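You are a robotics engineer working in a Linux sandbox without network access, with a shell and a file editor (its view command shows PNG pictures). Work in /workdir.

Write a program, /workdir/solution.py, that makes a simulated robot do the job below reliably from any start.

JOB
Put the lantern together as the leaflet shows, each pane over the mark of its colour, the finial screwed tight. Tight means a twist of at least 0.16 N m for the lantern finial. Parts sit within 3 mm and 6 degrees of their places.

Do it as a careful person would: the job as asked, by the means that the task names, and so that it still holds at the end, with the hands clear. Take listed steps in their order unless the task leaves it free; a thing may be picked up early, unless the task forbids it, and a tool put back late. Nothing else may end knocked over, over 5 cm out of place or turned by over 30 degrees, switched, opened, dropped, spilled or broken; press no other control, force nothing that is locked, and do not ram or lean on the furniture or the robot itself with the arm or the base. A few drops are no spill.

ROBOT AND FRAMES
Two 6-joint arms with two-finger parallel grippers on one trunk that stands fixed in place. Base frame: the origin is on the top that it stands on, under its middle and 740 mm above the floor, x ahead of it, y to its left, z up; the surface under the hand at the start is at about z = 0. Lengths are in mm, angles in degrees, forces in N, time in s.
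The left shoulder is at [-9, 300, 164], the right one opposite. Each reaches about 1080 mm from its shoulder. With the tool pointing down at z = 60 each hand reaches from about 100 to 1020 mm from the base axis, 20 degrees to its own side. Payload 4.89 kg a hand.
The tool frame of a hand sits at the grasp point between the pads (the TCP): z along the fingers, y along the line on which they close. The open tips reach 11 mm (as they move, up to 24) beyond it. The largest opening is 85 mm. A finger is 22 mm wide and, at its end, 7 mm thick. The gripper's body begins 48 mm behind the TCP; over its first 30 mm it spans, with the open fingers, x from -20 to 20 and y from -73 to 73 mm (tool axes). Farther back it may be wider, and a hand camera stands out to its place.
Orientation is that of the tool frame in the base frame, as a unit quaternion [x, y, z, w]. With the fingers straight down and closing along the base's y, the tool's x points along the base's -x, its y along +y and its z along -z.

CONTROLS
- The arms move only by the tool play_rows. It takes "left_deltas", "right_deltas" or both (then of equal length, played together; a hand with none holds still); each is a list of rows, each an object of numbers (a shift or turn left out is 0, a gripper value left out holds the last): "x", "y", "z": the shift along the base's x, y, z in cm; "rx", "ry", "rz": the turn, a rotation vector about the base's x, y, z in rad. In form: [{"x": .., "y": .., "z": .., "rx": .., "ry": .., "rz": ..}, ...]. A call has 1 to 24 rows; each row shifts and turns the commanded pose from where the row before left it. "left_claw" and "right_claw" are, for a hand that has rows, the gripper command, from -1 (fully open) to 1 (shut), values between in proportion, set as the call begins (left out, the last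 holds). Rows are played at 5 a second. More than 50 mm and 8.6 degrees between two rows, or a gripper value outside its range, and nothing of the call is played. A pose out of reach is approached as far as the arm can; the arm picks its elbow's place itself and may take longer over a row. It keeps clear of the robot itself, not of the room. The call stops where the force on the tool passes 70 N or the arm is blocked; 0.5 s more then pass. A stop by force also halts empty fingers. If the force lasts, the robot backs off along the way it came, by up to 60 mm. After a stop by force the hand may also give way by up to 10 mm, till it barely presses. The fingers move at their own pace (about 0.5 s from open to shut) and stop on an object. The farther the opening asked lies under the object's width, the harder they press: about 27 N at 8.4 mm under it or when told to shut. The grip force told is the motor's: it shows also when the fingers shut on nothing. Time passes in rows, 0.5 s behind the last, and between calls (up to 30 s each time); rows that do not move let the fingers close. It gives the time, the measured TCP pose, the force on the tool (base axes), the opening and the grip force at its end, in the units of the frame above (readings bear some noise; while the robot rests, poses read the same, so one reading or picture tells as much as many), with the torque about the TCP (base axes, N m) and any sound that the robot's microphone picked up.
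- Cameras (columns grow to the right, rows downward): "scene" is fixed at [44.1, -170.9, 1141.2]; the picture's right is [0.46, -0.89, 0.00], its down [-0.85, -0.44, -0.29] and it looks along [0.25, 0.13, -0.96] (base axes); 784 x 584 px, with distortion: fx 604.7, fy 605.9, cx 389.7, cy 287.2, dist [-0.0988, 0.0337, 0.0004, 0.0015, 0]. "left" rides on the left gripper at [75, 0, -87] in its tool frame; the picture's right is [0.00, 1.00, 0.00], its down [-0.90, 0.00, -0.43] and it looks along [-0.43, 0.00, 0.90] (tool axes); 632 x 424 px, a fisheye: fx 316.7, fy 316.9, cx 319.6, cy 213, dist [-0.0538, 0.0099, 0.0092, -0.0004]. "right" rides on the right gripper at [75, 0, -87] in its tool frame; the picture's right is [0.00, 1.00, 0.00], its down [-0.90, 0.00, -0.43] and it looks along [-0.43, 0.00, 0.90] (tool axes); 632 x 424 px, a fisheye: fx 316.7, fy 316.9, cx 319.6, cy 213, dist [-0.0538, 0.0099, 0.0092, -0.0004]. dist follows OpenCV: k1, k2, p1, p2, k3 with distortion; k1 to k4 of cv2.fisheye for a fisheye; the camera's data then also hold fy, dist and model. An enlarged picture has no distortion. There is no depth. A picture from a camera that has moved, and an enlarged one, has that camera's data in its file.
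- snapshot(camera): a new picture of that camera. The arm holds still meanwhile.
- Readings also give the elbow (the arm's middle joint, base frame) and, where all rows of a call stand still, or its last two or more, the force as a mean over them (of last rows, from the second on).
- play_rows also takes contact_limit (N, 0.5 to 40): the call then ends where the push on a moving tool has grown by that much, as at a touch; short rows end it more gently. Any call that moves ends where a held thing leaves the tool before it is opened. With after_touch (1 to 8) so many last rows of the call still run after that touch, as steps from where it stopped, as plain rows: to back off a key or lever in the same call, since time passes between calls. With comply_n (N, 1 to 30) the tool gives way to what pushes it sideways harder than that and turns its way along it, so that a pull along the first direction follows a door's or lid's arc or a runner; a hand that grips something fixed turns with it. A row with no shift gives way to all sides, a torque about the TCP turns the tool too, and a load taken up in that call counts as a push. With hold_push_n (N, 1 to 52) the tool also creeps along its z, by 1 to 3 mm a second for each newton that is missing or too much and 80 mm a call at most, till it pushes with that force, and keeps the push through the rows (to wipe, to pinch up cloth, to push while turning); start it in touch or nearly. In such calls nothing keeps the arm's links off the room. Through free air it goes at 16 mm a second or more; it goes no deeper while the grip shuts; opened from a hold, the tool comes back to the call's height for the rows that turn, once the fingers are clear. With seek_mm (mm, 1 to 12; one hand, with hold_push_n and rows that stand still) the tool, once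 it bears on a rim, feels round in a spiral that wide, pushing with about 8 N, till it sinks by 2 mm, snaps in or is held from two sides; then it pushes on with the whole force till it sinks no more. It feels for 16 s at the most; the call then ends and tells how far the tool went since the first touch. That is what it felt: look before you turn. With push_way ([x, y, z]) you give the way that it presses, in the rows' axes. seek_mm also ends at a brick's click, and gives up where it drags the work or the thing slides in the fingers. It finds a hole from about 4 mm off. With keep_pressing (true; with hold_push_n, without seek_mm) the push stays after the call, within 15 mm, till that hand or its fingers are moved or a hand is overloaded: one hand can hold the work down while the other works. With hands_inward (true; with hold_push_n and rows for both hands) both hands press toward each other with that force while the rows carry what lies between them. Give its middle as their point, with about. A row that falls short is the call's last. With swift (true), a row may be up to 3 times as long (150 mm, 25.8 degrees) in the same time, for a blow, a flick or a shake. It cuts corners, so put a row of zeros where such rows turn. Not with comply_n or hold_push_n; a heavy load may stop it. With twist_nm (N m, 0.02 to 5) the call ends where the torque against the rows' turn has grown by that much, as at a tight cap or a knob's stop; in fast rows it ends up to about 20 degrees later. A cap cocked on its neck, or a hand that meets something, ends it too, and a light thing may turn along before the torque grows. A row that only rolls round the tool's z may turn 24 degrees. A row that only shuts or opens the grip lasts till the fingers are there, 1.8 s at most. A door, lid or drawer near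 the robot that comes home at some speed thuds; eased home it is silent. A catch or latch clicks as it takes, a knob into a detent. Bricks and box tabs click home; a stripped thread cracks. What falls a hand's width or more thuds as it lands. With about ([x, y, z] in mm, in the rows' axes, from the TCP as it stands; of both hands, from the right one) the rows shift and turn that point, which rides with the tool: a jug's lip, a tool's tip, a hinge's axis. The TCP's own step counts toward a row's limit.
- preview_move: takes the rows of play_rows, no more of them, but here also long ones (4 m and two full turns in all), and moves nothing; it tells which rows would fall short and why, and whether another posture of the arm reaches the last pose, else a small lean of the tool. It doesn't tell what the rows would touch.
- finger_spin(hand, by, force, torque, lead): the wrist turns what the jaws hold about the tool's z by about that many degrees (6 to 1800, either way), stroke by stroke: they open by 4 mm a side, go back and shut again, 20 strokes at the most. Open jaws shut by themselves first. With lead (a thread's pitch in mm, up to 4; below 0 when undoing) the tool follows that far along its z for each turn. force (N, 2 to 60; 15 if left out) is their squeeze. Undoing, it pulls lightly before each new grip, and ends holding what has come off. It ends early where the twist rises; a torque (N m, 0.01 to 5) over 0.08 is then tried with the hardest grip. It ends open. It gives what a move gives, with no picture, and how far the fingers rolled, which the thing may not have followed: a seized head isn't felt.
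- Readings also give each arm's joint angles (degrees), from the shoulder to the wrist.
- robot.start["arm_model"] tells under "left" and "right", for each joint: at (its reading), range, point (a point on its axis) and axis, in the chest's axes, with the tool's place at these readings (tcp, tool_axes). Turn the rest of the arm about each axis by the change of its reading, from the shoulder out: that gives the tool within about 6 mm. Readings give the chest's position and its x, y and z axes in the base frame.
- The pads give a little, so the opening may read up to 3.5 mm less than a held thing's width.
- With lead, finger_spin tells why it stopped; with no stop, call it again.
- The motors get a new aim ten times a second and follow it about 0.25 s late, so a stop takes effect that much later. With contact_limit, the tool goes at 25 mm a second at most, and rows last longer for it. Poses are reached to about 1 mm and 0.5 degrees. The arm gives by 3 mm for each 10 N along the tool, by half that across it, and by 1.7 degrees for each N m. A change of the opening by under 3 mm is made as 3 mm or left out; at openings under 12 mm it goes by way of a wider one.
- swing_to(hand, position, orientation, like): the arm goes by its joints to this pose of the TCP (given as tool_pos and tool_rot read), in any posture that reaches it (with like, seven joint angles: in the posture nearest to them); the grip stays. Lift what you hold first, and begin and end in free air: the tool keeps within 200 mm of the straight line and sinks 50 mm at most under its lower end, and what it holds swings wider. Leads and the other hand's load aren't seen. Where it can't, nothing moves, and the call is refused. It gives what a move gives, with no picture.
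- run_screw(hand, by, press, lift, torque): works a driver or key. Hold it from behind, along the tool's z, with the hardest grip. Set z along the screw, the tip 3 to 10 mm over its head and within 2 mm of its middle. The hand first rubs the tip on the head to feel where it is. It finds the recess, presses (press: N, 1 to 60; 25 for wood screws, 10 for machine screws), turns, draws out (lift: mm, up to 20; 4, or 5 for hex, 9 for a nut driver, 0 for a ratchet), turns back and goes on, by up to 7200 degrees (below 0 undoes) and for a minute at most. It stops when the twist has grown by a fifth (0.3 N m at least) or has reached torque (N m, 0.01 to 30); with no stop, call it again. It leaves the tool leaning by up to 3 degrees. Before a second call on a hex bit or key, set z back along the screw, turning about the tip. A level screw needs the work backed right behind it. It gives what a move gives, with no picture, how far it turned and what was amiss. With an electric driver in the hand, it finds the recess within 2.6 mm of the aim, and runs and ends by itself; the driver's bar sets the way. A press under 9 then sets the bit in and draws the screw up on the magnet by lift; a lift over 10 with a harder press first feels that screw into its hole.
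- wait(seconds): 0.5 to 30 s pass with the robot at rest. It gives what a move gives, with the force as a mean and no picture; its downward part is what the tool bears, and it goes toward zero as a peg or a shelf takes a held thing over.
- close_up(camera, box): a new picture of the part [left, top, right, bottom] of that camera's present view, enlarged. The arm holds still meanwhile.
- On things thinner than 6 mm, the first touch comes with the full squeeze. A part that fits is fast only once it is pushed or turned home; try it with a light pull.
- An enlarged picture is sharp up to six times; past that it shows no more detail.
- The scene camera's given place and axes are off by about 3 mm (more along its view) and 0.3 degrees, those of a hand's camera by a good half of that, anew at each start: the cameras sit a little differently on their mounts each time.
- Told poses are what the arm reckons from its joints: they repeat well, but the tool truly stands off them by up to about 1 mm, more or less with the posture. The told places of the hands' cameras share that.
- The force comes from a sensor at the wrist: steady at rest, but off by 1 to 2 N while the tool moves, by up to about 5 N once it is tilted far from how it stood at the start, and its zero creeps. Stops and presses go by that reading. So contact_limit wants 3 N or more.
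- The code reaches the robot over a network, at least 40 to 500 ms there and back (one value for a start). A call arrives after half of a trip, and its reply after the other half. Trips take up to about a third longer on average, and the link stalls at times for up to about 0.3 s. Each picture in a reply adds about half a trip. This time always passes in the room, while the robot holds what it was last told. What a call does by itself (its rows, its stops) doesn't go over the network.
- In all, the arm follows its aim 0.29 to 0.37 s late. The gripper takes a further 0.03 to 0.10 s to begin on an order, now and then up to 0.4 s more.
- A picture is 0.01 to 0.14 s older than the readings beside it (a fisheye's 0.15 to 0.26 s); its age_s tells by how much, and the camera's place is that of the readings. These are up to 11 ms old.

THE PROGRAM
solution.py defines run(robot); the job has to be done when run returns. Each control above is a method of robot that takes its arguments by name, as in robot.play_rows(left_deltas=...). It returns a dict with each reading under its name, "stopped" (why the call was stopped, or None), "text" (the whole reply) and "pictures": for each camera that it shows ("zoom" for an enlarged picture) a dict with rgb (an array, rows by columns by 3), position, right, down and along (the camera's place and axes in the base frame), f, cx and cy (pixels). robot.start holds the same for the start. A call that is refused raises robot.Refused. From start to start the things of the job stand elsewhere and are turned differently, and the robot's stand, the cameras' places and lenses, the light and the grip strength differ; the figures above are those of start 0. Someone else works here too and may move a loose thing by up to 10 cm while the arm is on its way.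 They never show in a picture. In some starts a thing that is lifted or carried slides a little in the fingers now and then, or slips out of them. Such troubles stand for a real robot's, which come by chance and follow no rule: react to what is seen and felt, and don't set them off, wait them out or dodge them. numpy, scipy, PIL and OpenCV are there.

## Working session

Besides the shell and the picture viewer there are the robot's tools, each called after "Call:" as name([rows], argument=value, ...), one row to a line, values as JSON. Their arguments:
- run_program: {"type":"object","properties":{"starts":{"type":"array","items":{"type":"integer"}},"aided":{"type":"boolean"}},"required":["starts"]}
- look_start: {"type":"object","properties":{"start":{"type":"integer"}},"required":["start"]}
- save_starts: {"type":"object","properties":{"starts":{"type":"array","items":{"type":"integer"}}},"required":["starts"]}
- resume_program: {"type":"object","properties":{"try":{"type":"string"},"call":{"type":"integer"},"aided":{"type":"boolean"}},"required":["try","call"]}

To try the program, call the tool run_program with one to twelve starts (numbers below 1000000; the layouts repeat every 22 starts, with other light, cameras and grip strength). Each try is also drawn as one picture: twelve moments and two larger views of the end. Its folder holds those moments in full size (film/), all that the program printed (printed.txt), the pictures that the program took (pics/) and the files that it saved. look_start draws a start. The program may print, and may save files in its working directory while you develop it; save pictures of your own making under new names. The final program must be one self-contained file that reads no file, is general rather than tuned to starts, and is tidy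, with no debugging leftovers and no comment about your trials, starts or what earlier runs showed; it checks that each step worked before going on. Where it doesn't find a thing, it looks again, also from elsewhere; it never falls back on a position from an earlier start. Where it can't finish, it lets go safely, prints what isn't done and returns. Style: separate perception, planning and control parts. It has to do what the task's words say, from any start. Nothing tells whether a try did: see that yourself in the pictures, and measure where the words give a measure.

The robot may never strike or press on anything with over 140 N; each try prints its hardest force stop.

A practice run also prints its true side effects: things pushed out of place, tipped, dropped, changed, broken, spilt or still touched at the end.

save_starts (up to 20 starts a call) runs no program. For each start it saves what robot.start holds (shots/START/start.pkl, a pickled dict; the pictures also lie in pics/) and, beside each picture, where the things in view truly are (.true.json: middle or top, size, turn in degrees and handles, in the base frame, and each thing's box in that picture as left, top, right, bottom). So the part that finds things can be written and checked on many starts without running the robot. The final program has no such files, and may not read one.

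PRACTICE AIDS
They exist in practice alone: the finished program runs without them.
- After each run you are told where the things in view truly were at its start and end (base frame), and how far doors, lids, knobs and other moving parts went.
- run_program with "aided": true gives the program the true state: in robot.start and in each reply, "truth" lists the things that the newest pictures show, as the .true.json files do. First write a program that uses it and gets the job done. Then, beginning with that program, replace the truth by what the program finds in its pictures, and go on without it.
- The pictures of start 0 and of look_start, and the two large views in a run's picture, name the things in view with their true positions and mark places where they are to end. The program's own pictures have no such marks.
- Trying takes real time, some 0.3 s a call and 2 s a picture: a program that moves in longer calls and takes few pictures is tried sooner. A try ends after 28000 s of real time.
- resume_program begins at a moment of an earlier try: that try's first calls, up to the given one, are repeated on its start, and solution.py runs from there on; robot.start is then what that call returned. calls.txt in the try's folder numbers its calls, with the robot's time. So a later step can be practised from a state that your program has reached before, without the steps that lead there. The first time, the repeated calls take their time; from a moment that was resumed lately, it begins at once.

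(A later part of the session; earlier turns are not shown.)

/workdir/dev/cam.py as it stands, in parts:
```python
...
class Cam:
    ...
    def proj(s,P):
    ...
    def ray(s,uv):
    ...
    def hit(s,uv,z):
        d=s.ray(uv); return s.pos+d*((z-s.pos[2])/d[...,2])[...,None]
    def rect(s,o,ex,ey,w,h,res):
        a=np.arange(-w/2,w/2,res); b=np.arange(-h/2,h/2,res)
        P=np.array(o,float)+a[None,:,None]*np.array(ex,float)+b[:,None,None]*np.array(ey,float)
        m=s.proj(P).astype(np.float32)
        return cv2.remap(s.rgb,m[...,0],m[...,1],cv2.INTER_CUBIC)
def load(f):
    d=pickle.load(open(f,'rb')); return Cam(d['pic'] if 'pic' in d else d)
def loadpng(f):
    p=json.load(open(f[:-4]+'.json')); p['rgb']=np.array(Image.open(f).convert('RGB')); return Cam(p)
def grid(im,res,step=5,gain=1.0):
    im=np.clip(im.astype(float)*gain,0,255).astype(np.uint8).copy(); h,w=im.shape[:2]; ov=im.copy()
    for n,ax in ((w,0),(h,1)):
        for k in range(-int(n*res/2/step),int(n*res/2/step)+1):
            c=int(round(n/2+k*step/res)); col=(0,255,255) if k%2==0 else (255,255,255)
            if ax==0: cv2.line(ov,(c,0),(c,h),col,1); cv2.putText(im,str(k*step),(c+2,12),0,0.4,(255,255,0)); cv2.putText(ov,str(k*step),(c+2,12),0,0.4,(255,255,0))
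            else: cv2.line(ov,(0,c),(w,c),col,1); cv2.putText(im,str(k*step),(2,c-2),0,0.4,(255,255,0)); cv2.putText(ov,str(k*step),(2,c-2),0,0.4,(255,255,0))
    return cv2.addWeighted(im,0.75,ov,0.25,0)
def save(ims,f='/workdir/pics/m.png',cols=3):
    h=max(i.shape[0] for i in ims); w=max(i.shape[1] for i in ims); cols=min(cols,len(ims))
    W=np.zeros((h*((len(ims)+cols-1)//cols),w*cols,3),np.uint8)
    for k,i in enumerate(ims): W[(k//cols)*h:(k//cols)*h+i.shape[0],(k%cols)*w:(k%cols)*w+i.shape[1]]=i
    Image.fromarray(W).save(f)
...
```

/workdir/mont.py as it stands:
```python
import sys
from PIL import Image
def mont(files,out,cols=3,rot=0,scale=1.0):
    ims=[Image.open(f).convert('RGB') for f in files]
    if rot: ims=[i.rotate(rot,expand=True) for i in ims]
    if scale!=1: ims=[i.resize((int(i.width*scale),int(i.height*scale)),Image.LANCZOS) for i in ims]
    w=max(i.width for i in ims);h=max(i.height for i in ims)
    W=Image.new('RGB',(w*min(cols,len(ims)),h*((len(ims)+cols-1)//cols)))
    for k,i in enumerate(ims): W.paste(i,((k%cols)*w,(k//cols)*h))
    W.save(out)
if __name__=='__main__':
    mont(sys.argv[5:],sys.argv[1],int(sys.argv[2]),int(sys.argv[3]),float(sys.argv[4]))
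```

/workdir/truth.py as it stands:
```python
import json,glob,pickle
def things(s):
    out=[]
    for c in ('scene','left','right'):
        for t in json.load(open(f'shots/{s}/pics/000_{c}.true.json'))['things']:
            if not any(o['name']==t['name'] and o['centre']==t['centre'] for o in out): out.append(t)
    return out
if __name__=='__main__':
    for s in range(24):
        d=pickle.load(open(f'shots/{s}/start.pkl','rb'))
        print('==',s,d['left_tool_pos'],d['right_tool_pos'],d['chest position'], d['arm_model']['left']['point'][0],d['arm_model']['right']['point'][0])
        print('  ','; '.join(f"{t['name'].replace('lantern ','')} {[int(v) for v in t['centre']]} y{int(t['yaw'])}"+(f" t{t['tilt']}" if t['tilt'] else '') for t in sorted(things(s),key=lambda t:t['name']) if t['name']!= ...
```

View /workdir/pics/m.png

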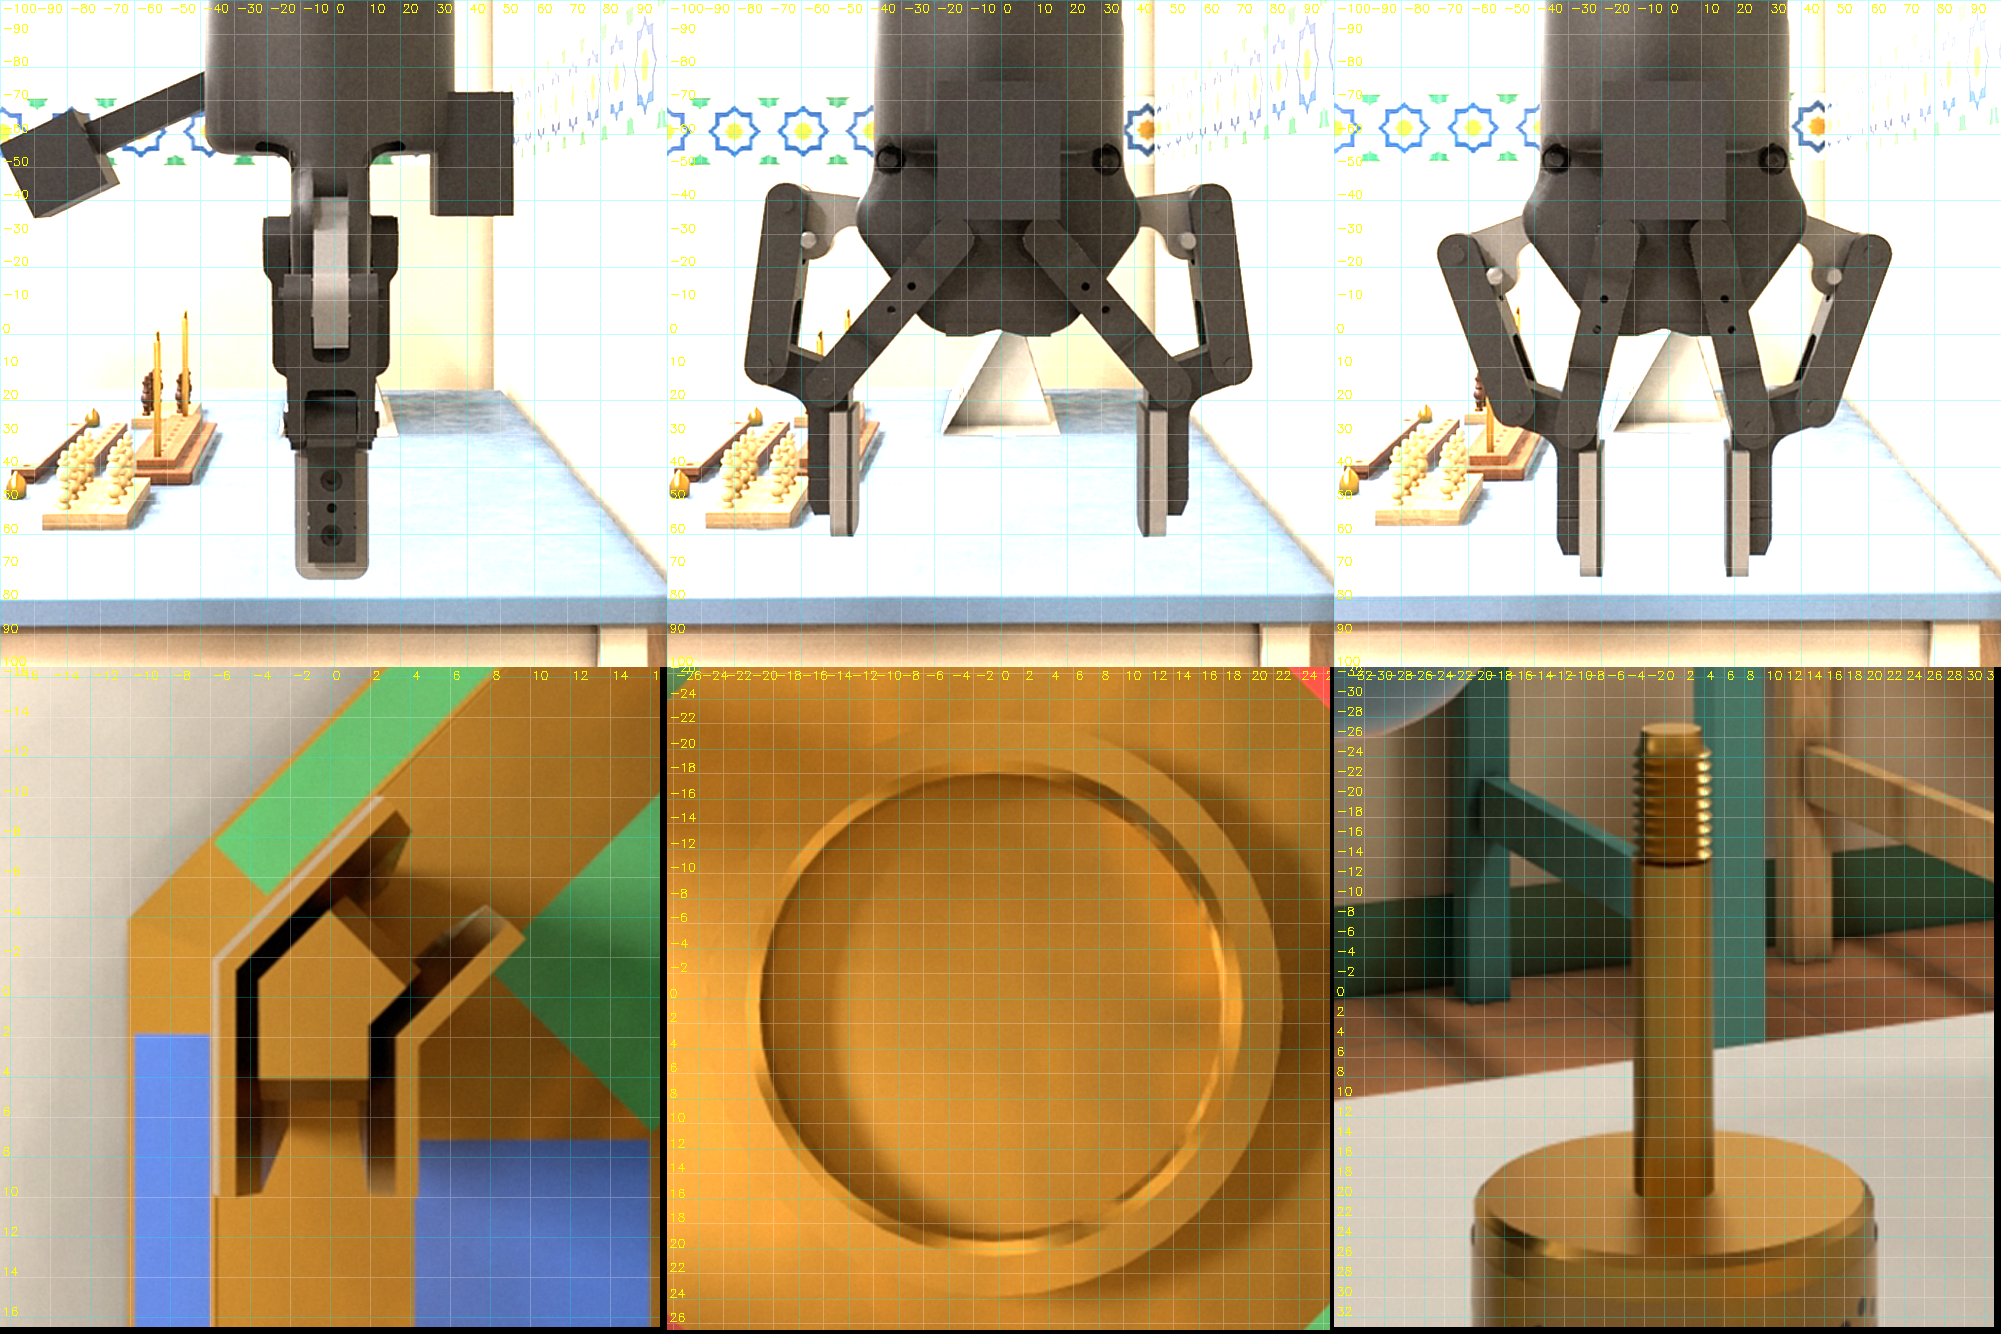

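```bash
cd /workdir; python3 -c "
import sys; sys.path.insert(0,'dev')
from cam import *
def ev(a):
    t=np.radians(a); return np.array([np.cos(t),np.sin(t),0]),np.array([-np.sin(t),np.cos(t),0])
D='runs/005_start0/';E='runs/004_start0/'
ims=[]
u,v=ev(-156)
ims.append(grid(load(D+'roof_side.pkl').rect([186,239,60],v,[0,0,-1],165,165,0.25),0.25,10,1.3))
u,v=ev(-47)
ims.append(grid(load(E+'finial_top.pkl').rect([391,-431,13],u,-v,46,46,0.07),0.07,2,1.5))
u,v=ev(110)
ims.append(grid(load(E+'dome_side.pkl').rect([472,-248,17],v,[0,0,-1],66,66,0.1),0.1,5,1.5))
ims.append(grid(load(E+'cup.pkl').rect([373,-283,30],[1,0,0],[0,-1,0],46,46,0.07),0.07,2,1.5))
ims.append(grid(load(E+'dome.pkl').rect([472,-248,34],[1,0,0],[0,-1,0],46,46,0.07),0.07,2,1.5))
u,v=ev(-120)
ims.append(grid(load(E+'candle.pkl').rect([245,-566,36],v,[0,0,-1],99,99,0.15),0.15,5,1.2))
save(ims,cols=3)
"
```

```text
(no output)
```

View /workdir/pics/m.png

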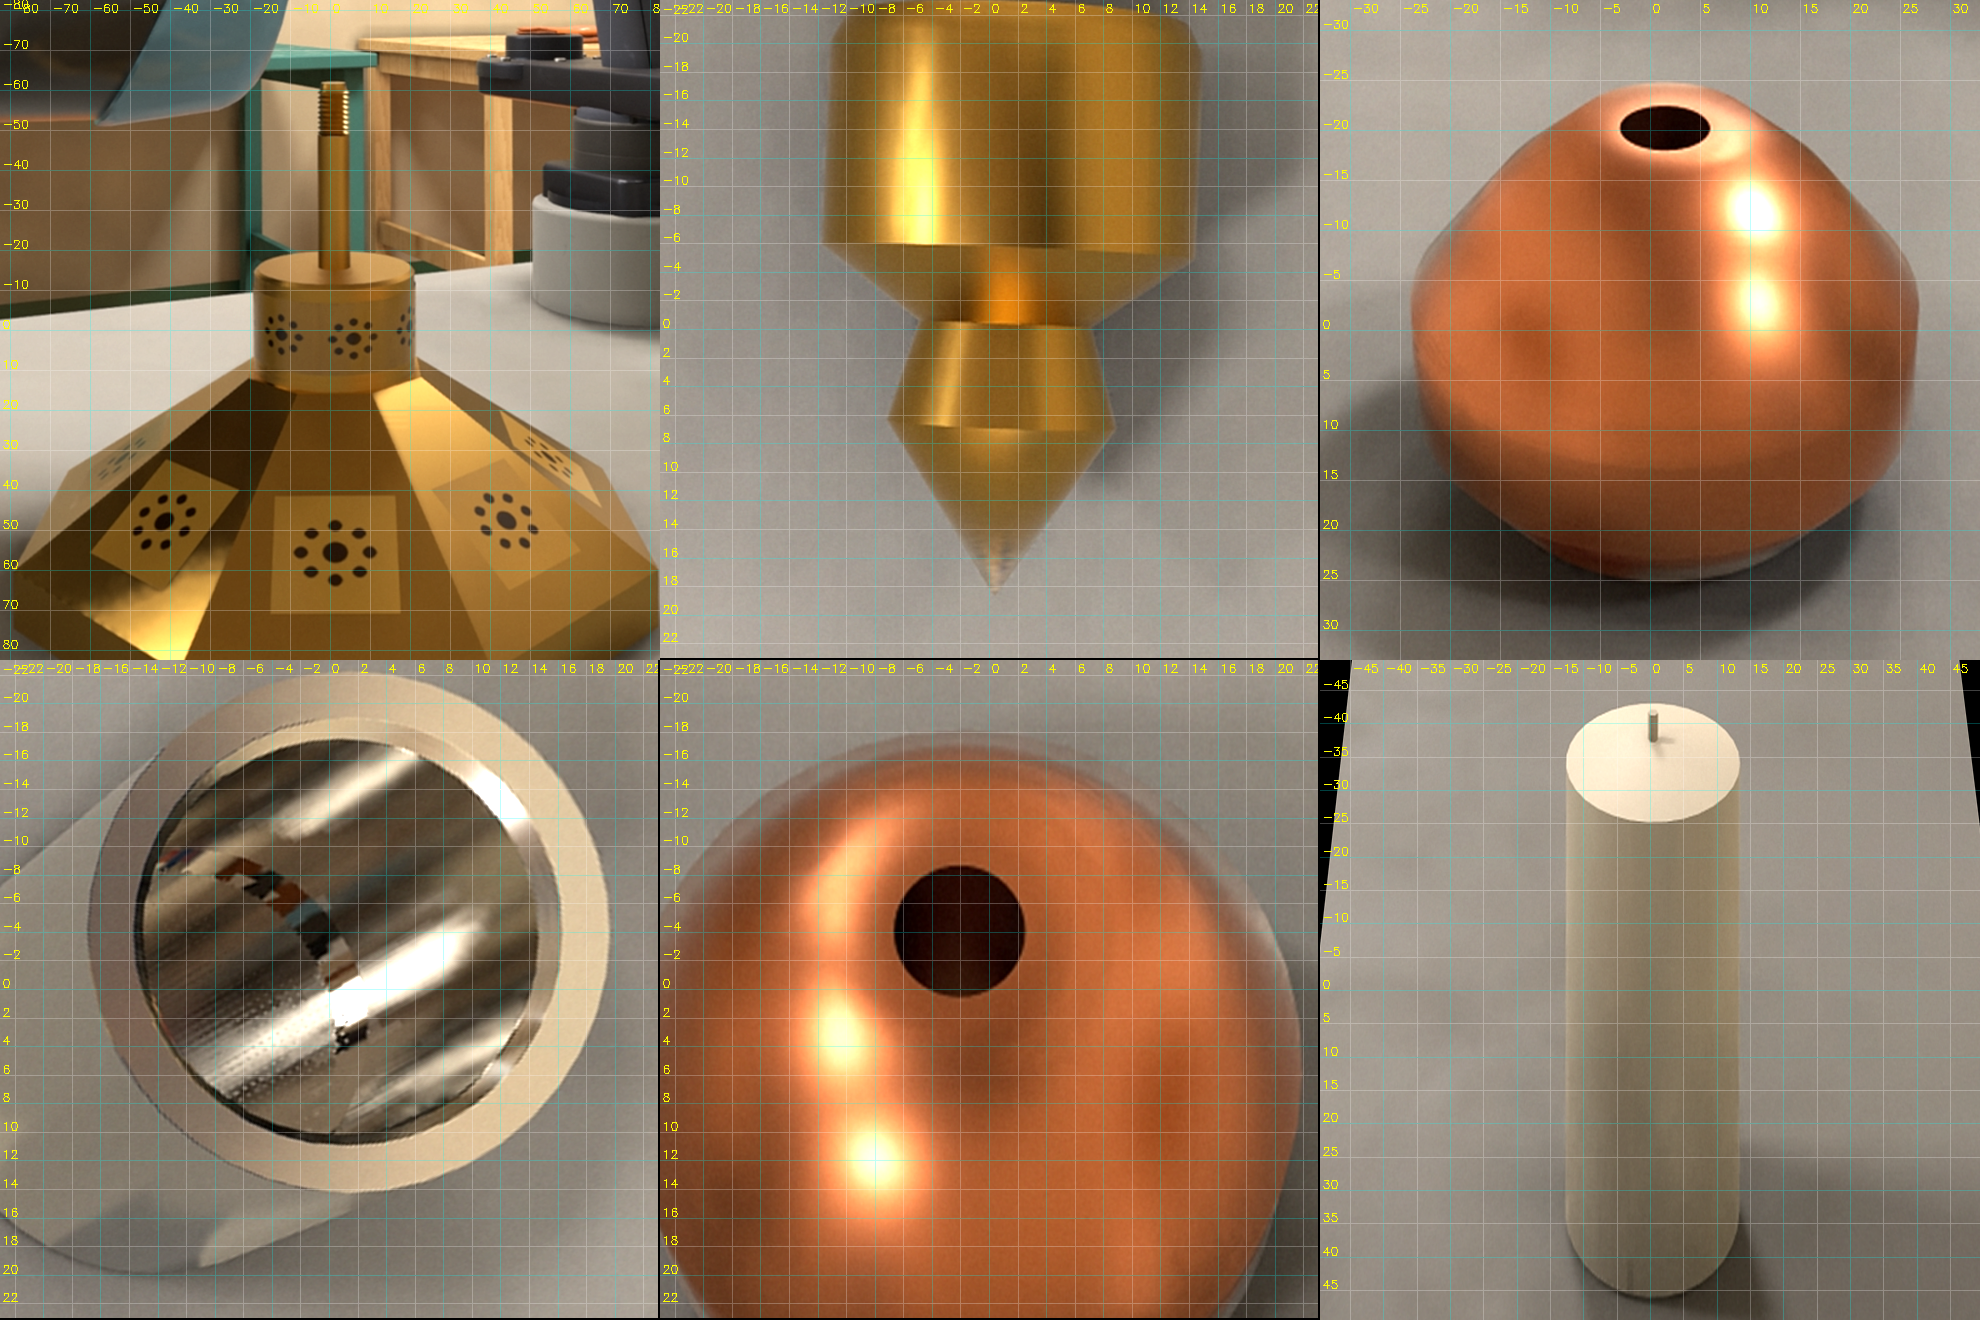

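```bash
cd /workdir
python3 -c "
from truth import things
import numpy as np
for s in range(22):
    T=things(s)
    for t in things(s+22) if s<18 else []:
        if not any(o['name']==t['name'] and o['centre']==t['centre'] for o in T): T.append(t)
    out=[]
    for t in T:
        c=np.array(t['centre'][:2]); l=np.hypot(*(c-[60,420])); r=np.hypot(*(c-[60,-420]))
        if min(l,r)<(300 if 'frame' in t['name'] or 'roof' in t['name'] else 250) and 'holder' not in t['name']: out.append(f\"{t['name'].split()[-1]} {int(min(l,r))}/{int(max(l,r))}\")
    print(s,', '.join(out))
"
```

```text
0 pane 220/731, roof 220/670, pane 244/683, candle 235/1003, pane 205/779, pane 201/828
1 pane 162/775, roof 217/817, pane 193/730, pane 139/821, pane 130/866
2 pane 210/861, roof 297/584, pane 218/815, candle 228/1032, pane 212/907, pane 225/953
3 pane 220/649, pane 192/695
4 candle 148/792, cup 205/1009, cup 205/1010
5 pane 204/710, pane 234/663, candle 147/799, pane 181/758, pane 169/806, dome 241/844, finial 243/605
6 candle 184/697
7 pane 140/790, roof 269/1082, pane 156/741, pane 140/837, pane 156/885
8 pane 246/750, cup 133/729, pane 227/796
9 roof 295/835, pane 228/797, dome 242/642, pane 215/842, finial 241/900
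10 frame 264/647, pane 215/848, roof 268/1078, pane 225/802, pane 216/895, pane 228/941
11 roof 241/864, pane 225/643, pane 179/688, cup 166/674, pane 221/742
12 pane 229/802, roof 214/821, pane 217/758, pane 249/848, finial 182/1005
13 cup 141/765
14 roof 268/859, candle 144/843, pane 218/692, pane 231/696, pane 174/734
15 pane 205/730, roof 192/849, pane 235/683, pane 182/778, pane 168/825
16 roof 163/797, finial 246/882, cup 172/679
17 pane 248/807, cup 150/786, pane 234/688, pane 249/806
18 roof 259/881, candle 219/872, pane 240/752, dome 219/992, pane 228/799, finial 217/632
19 finial 240/746
20 pane 216/773, pane 249/730, candle 182/717, pane 190/816, pane 173/858, cup 171/676, dome 218/825
21 roof 170/857, pane 247/802, cup 178/750, pane 235/847, finial 225/917
```

```bash
cd /workdir; mkdir -p src; cat > src/a_geometry.py <<'E'
"""Assemble the glazed lantern: cup, candle, eight panes, roof, dome and finial.

Lengths are in mm, angles in degrees; a pose is a 4 x 4 matrix in the base frame.
"""
import itertools
from dataclasses import dataclass, field

import cv2
import numpy as np
from scipy import ndimage
from scipy.spatial.transform import Rotation


# ============================================================================ geometry

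UP = np.array([0.0, 0.0, 1.0])


def unit(v):
    v = np.asarray(v, float)
    return v / np.maximum(np.linalg.norm(v, axis=-1, keepdims=True), 1e-9)


def shift(x=0.0, y=0.0, z=0.0):
    pose = np.eye(4)
    pose[:3, 3] = x, y, z
    return pose


def turn(axis, degrees):
    pose = np.eye(4)
    pose[:3, :3] = Rotation.from_euler(axis, degrees, degrees=True).as_matrix()
    return pose


def twist(step):
    """The pose, or poses, of a shift and a rotation vector in degrees: six numbers each."""
    step = np.asarray(step, float)
    pose = np.zeros(step.shape[:-1] + (4, 4))
    pose[..., :3, :3] = Rotation.from_rotvec(step[..., 3:], degrees=True).as_matrix()
    pose[..., :3, 3] = step[..., :3]
    pose[..., 3, 3] = 1.0
    return pose


def untwist(pose):
    return np.r_[pose[:3, 3], Rotation.from_matrix(pose[:3, :3]).as_rotvec(degrees=True)]


def inverse(pose):
    return np.linalg.inv(pose)


def carry(pose, points):
    """Points given in the frame of a pose (or of each of several), in the outer frame."""
    return np.asarray(points, float) @ np.swapaxes(pose[..., :3, :3], -1, -2) + pose[..., None, :3, 3]


def heading(pose, column=0):
    return np.degrees(np.arctan2(pose[1, column], pose[0, column]))


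def lean(pose):
    """The angle between a pose's z axis and the vertical."""
    return np.degrees(np.arccos(np.clip(pose[2, 2], -1.0, 1.0)))


def wrap(degrees, period=360.0):
    return (degrees + period / 2) % period - period / 2


def flat_distance(a, b):
    return float(np.hypot(*(a[:2, 3] - b[:2, 3])))


def blend(start, goal, step=45.0, angle=8.0):
    """Poses along the straight way from start (left out) to goal."""
    move = goal[:3, 3] - start[:3, 3]
    spin = Rotation.from_matrix(goal[:3, :3] @ start[:3, :3].T).as_rotvec(degrees=True)
    count = int(max(1, np.ceil(np.linalg.norm(move) / step), np.ceil(np.linalg.norm(spin) / angle)))
    share = np.arange(1, count + 1)[:, None] / count
    poses = twist(np.hstack([start[:3, 3] + share * move, share * spin]))
    poses[:, :3, :3] = poses[:, :3, :3] @ start[:3, :3]
    return poses
E
cat > dev/kin.py <<'E'
exec(open('/workdir/src/a_geometry.py').read())

def finger_reach(opening):
    """How far the finger tips reach beyond the TCP."""
    return np.sqrt(57.5 ** 2 - (opening / 2 - 5.5) ** 2) - 33.0

class Arm:
    UPPER, FORE, OFFSET, WRIST, TOOL = 425.0, 392.0, 134.0, 100.0, 242.0
    def __init__(self, model, chest):
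        self.base = np.array(model['point'][0]) + chest
        self.side = np.sign(self.base[1])
        self.limits = np.delete(np.array(model['range']), 2, axis=0)
    def _axes(self, q0):
        h = np.radians(-self.side * q0)
        ahead = np.stack([np.cos(h), np.sin(h), 0 * h], -1)
        return ahead, self.side * np.cross(ahead, UP)
    def joints(self, poses):
        tool_x, tool_z = poses[..., :3, 0], poses[..., :3, 2]
        w = poses[..., :3, 3] - self.TOOL * tool_z - self.base
        with np.errstate(invalid='ignore'):
            out = np.sqrt(w[..., 0] ** 2 + w[..., 1] ** 2 - self.OFFSET ** 2)
            q0 = wrap(-self.side * np.degrees(np.arctan2(w[..., 1], w[..., 0])) - np.degrees(np.arctan2(self.OFFSET, out)))
            ahead, inward = self._axes(q0)
            link = unit(-self.side * np.cross(inward, tool_z))
            a, b = (link * ahead).sum(-1), link[..., 2]
            r, z = out - self.WRIST * a, w[..., 2] - self.WRIST * b
            q2 = np.arccos((r * r + z * z - self.UPPER ** 2 - self.FORE ** 2) / (2 * self.UPPER * self.FORE))
            q1 = np.arctan2(r, z) - np.arctan2(self.FORE * np.sin(q2), self.UPPER + self.FORE * np.cos(q2))
            q3 = wrap(np.degrees(q1 + q2 + np.arctan2(b, a)) - 103) + 103
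            q4 = np.arccos(np.clip((tool_z * inward).sum(-1), -1, 1))
            q5 = np.arctan2(-self.side * (tool_x * np.cross(tool_z, -link)).sum(-1), -(tool_x * link).sum(-1))
        return np.stack([q0, np.degrees(q1), np.degrees(q2), q3, np.degrees(q4), np.degrees(q5)], -1)
E
python3 -c "
exec(open('dev/kin.py').read())
import pickle
np.set_printoptions(precision=1,suppress=True)
for s in (0,5,7,13):
    d=pickle.load(open(f'shots/{s}/start.pkl','rb'))
    for h in ('left','right'):
        A=Arm(d['arm_model'][h],np.array(d['chest position']))
        T=np.eye(4); T[:3,:3]=Rotation.from_quat(d[h+'_tool_rot']).as_matrix(); T[:3,3]=d[h+'_tool_pos']
        print(h,A.joints(T),np.delete(d[h+'_joint angles'],2))
T[:3,:3]=Rotation.from_quat([-0.001, 0.954, -0.001, 0.3]).as_matrix(); T[:3,3]=[419.8, -106.2, 330.2]
A=Arm(d['arm_model']['left'],np.array(d['chest position'])); print(A.joints(T),[53.6, 11.0, 92.4, 125.9, 117.4, 48.1])
"
```

```text
left [  29.9    nan    nan    nan   90.  -150.2] [29.9 22.5 64.9 87.3 89.9 29.8]
right [-23.6  18.4  81.8 280.3  90.  156.4] [-23.6  -8.4 111.2 102.8  89.9 -23.6]
left [-13.1  13.4  77.2 270.7  90.1 166.9] [-13.1 -13.8 104.4  90.7  90.  -13.1]
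right [  31.9   42.1   38.9  261.    90.  -148.1] [31.9 11.2 84.8 96.  90.  31.9]
left [ -0.7 -11.7 112.5 280.8  90.  179.3] [ -0.7 -43.3 128.4  85.   90.   -0.6]
right [  39.4   35.6   44.5  260.1   90.  -140.6] [39.3  5.6 85.9 91.5 90.  39.3]
left [-43.5  16.7  79.2 275.8  89.9 136.5] [-43.5 -10.4 107.9  97.4  90.  -43.5]
right [  40.7   38.4   38.5  256.9   90.  -139.3] [40.7  7.3 82.8 90.1 90.  40.7]
[  53.6   37.9   42.1  282.6  117.4 -131.8] [53.6, 11.0, 92.4, 125.9, 117.4, 48.1]
```

```bash
cd /workdir; cat > src/d_arm.py <<'E'


# ============================================================================ planning: the arms

FINGERS_DOWN = np.diag([-1.0, 1.0, -1.0, 1.0])
FULL_OPENING = 85.0


def finger_reach(opening):
    """How far the finger tips reach beyond the TCP."""
    return np.sqrt(57.5 ** 2 - (opening / 2 - 5.5) ** 2) - 33.0


def hand_balls(opening):
    """Balls (x, y, z, radius) in the tool frame that fill the hand."""
    tip, pad = finger_reach(opening), opening / 2
    balls = [(0, 0, z, 42) for z in (-285, -242, -200, -160)]
    balls += [(0, 0, -122, 39), (83, 0, -101, 22), (55, 0, -118, 12), (-42, 0, -103, 27), (0, 0, -70, 24)]
    for side in (-1, 1):
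        balls += [(x, side * (pad + 3.5), tip - 4, 4) for x in (-7, 7)]
        balls += [(x, side * (pad + 6), tip - z, 7) for x in (-4.5, 4.5) for z in (13, 24, 35)]
        balls += [(0, side * (pad + 16), tip - 50, 16), (0, side * (pad / 2 + 35), -58, 16), (0, side * 55, -80, 17)]
    return np.array(balls, float)


class Arm:
    """Closed-form kinematics of one arm, elbow up, and the balls that fill its links."""

    UPPER, FORE, OFFSET, WRIST, TOOL = 425.0, 392.0, 134.0, 100.0, 242.0

    def __init__(self, model, chest):
        self.base = np.array(model["point"][0]) + chest
        self.side = np.sign(self.base[1])
        self.limits = np.delete(np.array(model["range"]), 2, axis=0)

    def _plane(self, first_joint):
        bearing = np.radians(-self.side * first_joint)
        ahead = np.stack([np.cos(bearing), np.sin(bearing), 0 * bearing], -1)
        return ahead, self.side * np.cross(ahead, UP)

    def joints(self, poses):
        """The joint angles for tool poses; NaN where a pose is out of reach."""
        tool_x, tool_z = poses[..., :3, 0], poses[..., :3, 2]
        wrist = poses[..., :3, 3] - self.TOOL * tool_z - self.base
        with np.errstate(invalid="ignore"):
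            out = np.sqrt(wrist[..., 0] ** 2 + wrist[..., 1] ** 2 - self.OFFSET ** 2)
            pan = -self.side * np.arctan2(wrist[..., 1], wrist[..., 0]) - np.arctan2(self.OFFSET, out)
            ahead, inward = self._plane(np.degrees(pan))
            link = unit(self.side * np.cross(inward, tool_z))
            link_out, link_up = (link * ahead).sum(-1), link[..., 2]
            r, z = out - self.WRIST * link_out, wrist[..., 2] - self.WRIST * link_up
            elbow = np.arccos((r * r + z * z - self.UPPER ** 2 - self.FORE ** 2) / (2 * self.UPPER * self.FORE))
            lift = np.arctan2(r, z) - np.arctan2(self.FORE * np.sin(elbow), self.UPPER + self.FORE * np.cos(elbow))
            pitch = lift + elbow + np.arctan2(link_up, link_out)
            swing = np.arccos(np.clip((tool_z * inward).sum(-1), -1.0, 1.0))
            roll = np.arctan2(self.side * (tool_x * np.cross(tool_z, link)).sum(-1), -(tool_x * link).sum(-1))
        middle = self.limits.mean(1)
        return wrap(np.degrees(np.stack([pan, lift, elbow, pitch, swing, roll], -1)) - middle) + middle

    def _chain(self, joints):
        ahead, inward = self._plane(joints[..., 0])
        _, lift, elbow, pitch, swing, roll = np.moveaxis(np.radians(joints), -1, 0)[..., None]
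        upper = self.UPPER * (np.sin(lift) * ahead + np.cos(lift) * UP)
        fore = self.FORE * (np.sin(lift + elbow) * ahead + np.cos(lift + elbow) * UP)
        link = np.cos(pitch - lift - elbow) * ahead + np.sin(pitch - lift - elbow) * UP
        tool_z = np.cos(swing) * inward + np.sin(swing) * self.side * np.cross(link, inward)
        tool_x = -np.cos(roll) * link + np.sin(roll) * self.side * np.cross(tool_z, link)
        poses = np.zeros(joints.shape[:-1] + (4, 4))
        poses[..., :3, :3] = np.stack([tool_x, np.cross(tool_z, tool_x), tool_z], -1)
        poses[..., :3, 3] = self.base + upper + fore + self.OFFSET * inward + self.WRIST * link + self.TOOL * tool_z
        poses[..., 3, 3] = 1.0
        return poses, np.stack([upper, fore, inward, link], -2)

    def poses(self, joints):
        return self._chain(joints)[0]

    # Shares of the upper arm and forearm, mm inward, mm along the wrist link, radius.
    LINK_BALLS = np.array(
        [(0, 0, w, 0, 60) for w in (0, 40, 80, 120, 158)]
        + [(s, 0, 138, 0, 54) for s in np.linspace(0.15, 0.88, 7)]
        + [(1, 0, w, 0, 60) for w in (0, 50, 100, 155)]
        + [(1, s, 7, 0, 42) for s in np.linspace(0.15, 0.9, 7)]
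        + [(1, 1, w, 0, 43) for w in (-10, 35, 80)]
        + [(1, 1, 134, a, 43) for a in (-15, 40)], float)

    def balls(self, joints, hand):
        """Centres and radii of the balls of the links, then of the given balls of the hand."""
        poses, vectors = self._chain(joints)
        centres = np.concatenate([self.base + self.LINK_BALLS[:, :4] @ vectors, carry(poses, hand[:, :3])], -2)
        return centres, np.r_[self.LINK_BALLS[:, 4], hand[:, 3]]
E
cat > dev/t_kin.py <<'E'
exec(open('src/a_geometry.py').read()); exec(open('src/d_arm.py').read())
import pickle,sys; sys.path.insert(0,'dev')
from cam import *
np.set_printoptions(precision=1,suppress=True)
d=pickle.load(open(f'shots/0/start.pkl','rb'))
T=np.eye(4)
T[:3,:3]=Rotation.from_quat([-0.001, 0.954, -0.001, 0.3]).as_matrix(); T[:3,3]=[419.8, -106.2, 330.2]
for h in ('left','right'):
    A=Arm(d['arm_model'][h],np.array(d['chest position'])); q=A.joints(T); print(q,[53.6, 11.0, 92.4, 125.9, 117.4, 48.1],np.abs(A.poses(q)-T).max())
ims=[]
for s in (2,11,0,5,10,12):
    d=pickle.load(open(f'shots/{s}/start.pkl','rb')); c=Cam(d['pictures']['scene']); im=c.rgb.copy()
    for h in ('left','right'):
        A=Arm(d['arm_model'][h],np.array(d['chest position']))
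        T=np.eye(4); T[:3,:3]=Rotation.from_quat(d[h+'_tool_rot']).as_matrix(); T[:3,3]=d[h+'_tool_pos']
        q=A.joints(T); print(h,q-np.delete(d[h+'_joint angles'],2))
        C,r=A.balls(q,hand_balls(85))
        for p,rr in zip(C,r):
            u=c.proj(p); dist=(p-c.pos)@c.R[:,2]
            if dist>100 and np.abs(u).max()<2000: cv2.circle(im,tuple(int(x) for x in u),int(rr*c.f/dist),(255,0,0),1)
    for z in range(0,1200,100):
        u=c.proj([0,0,z])
        if np.abs(u).max()<2000: cv2.circle(im,tuple(int(x) for x in u),3,(0,255,0),-1)
    ims.append(im)
save(ims)
E
python3 dev/t_kin.py
```

```text
[ 53.6  11.   92.4 126.  117.4  48.1] [53.6, 11.0, 92.4, 125.9, 117.4, 48.1] 1.7053025658242404e-13
[ 34.4 -14.5 118.8 134.2 108.9  29.2] [53.6, 11.0, 92.4, 125.9, 117.4, 48.1] 1.7053025658242404e-13
left [-0.1 -0.   0.1  0.   0.   0.1]
right [0.  0.  0.  0.1 0.  0. ]
left [-0.1 -0.   0.   0.1 -0.  -0.1]
right [-0. -0.  0.  0.  0. -0.]
left [-0.  -0.   0.   0.1  0.1 -0. ]
right [ 0.  -0.   0.   0.1  0.1  0. ]
left [ 0.  -0.  -0.   0.   0.1  0. ]
right [ 0. -0. -0. -0.  0.  0.]
left [-0.  -0.  -0.   0.1 -0.  -0. ]
right [ 0.   0.1 -0.  -0.   0.1  0. ]
left [ 0.  -0.   0.1  0.1  0.   0. ]
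right [-0.   0.  -0.  -0.1  0.  -0. ]
```

View /workdir/pics/m.png

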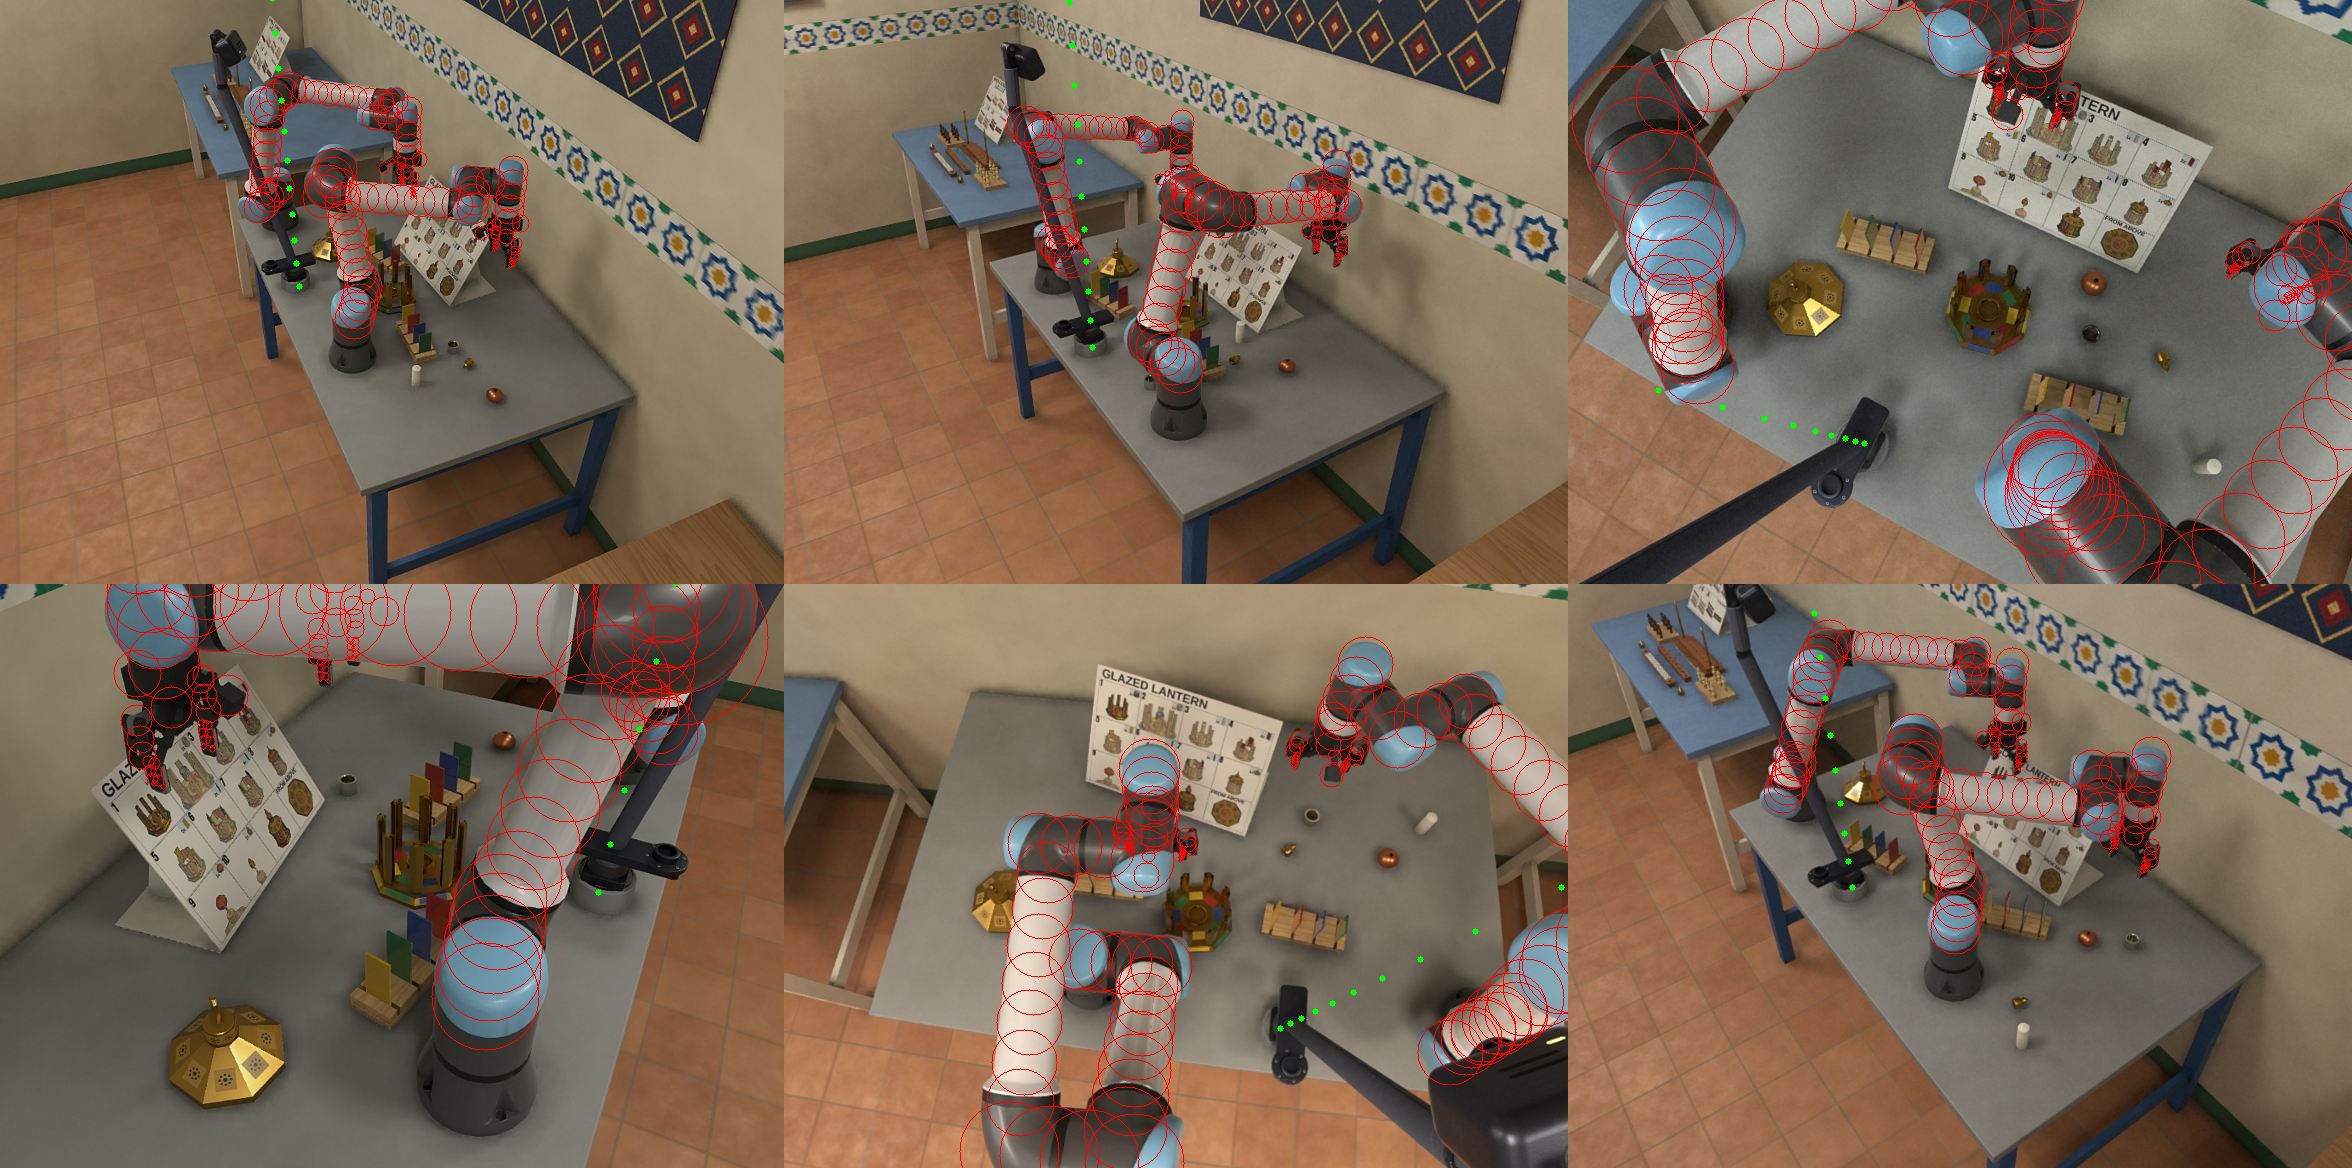

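```bash
cd /workdir; python3 -c "
import sys; sys.path.insert(0,'dev')
from cam import *
np.set_printoptions(precision=1,suppress=True)
L=lambda s:loadpng(f'shots/{s}/pics/000_scene.png')
for s,uv in ((12,(177,73)),(2,(222,95)),(11,(228,100)),(12,(270,275)),(12,(300,270)),(12,(243,292)),(5,(598,258)),(5,(665,275))):
    c=L(s); d=c.ray(np.array(uv,float)); print(s,uv,c.pos+d*(-c.pos[1]/d[1]))
c=L(10); 
print('leaflet',[c.hit(np.array(u,float),z) for u,z in (((302,197),2),((464,253),2),((315,81),265),((499,138),265))])
print('table',[c.hit(np.array(u,float),0) for u in ((186,108),(86,430),(686,146),(715,400))])
for s in range(0,22):
    pass
"
cat src/a_geometry.py src/d_arm.py > solution.py; cat >> solution.py <<'E'

def pose_of(r,h):
    T=np.eye(4); T[:3,:3]=Rotation.from_quat(r[h+'_tool_rot']).as_matrix(); T[:3,3]=r[h+'_tool_pos']; return T
def rows(T,Ts):
    out=[]
    for P in Ts:
        d=(P[:3,3]-T[:3,3])/10; rv=Rotation.from_matrix(P[:3,:3]@T[:3,:3].T).as_rotvec(); T=P
        out.append(dict(zip(('x','y','z','rx','ry','rz'),map(float,np.r_[d,rv]))))
    return out
def run(robot):
    r=robot.start
    A=Arm(r['arm_model']['right'],np.array(r['chest position']))
    T=pose_of(r,'right')
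    for yaw in (0,90,-90,150):
        for z in (50,120,300):
            Ts=[shift(60+d,-420,z)@turn('z',yaw)@FINGERS_DOWN for d in (400,300,260,240,220,200,190,180,170,160,150,140)]
            o=robot.preview_move(right_deltas=rows(T,Ts))
            print(yaw,z,o['text'])
    print({k:v for k,v in o.items() if k!='text'})
    Ts=[shift(300,y,300)@FINGERS_DOWN for y in (-300,-200)]+[shift(x,0,300)@FINGERS_DOWN for x in (300,200,150,100,75,50,25,0)]
    print(robot.preview_move(right_deltas=rows(T,Ts))['text'])
    Ts=[shift(300,y,450)@FINGERS_DOWN for y in (-300,-200,0,100,200,300,400,500)]
    print(robot.preview_move(right_deltas=rows(T,Ts))['text'])
E
```

```text
12 (177, 73) [-164.3    0.   751.7]
2 (222, 95) [-171.7    0.   747. ]
11 (228, 100) [-165.8    0.   789.8]
12 (270, 275) [-29.3   0.  123.1]
12 (300, 270) [61.2  0.  93.5]
12 (243, 292) [-113.1    0.   106.6]
5 (598, 258) [19.7  0.  98.6]
5 (665, 275) [-83.3  -0.  101.5]
leaflet [array([538.2, 524. ,   2. ]), array([435.9, 107. ,   2. ]), array([680.9, 484.1, 265. ]), array([581.1,  78.6, 265. ])]
table [array([780.5, 902.7,   0. ]), array([-94.8, 894.9,   0. ]), array([ 835.8, -469. ,    0. ]), array([ 151.7, -485.9,    0. ])]
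```

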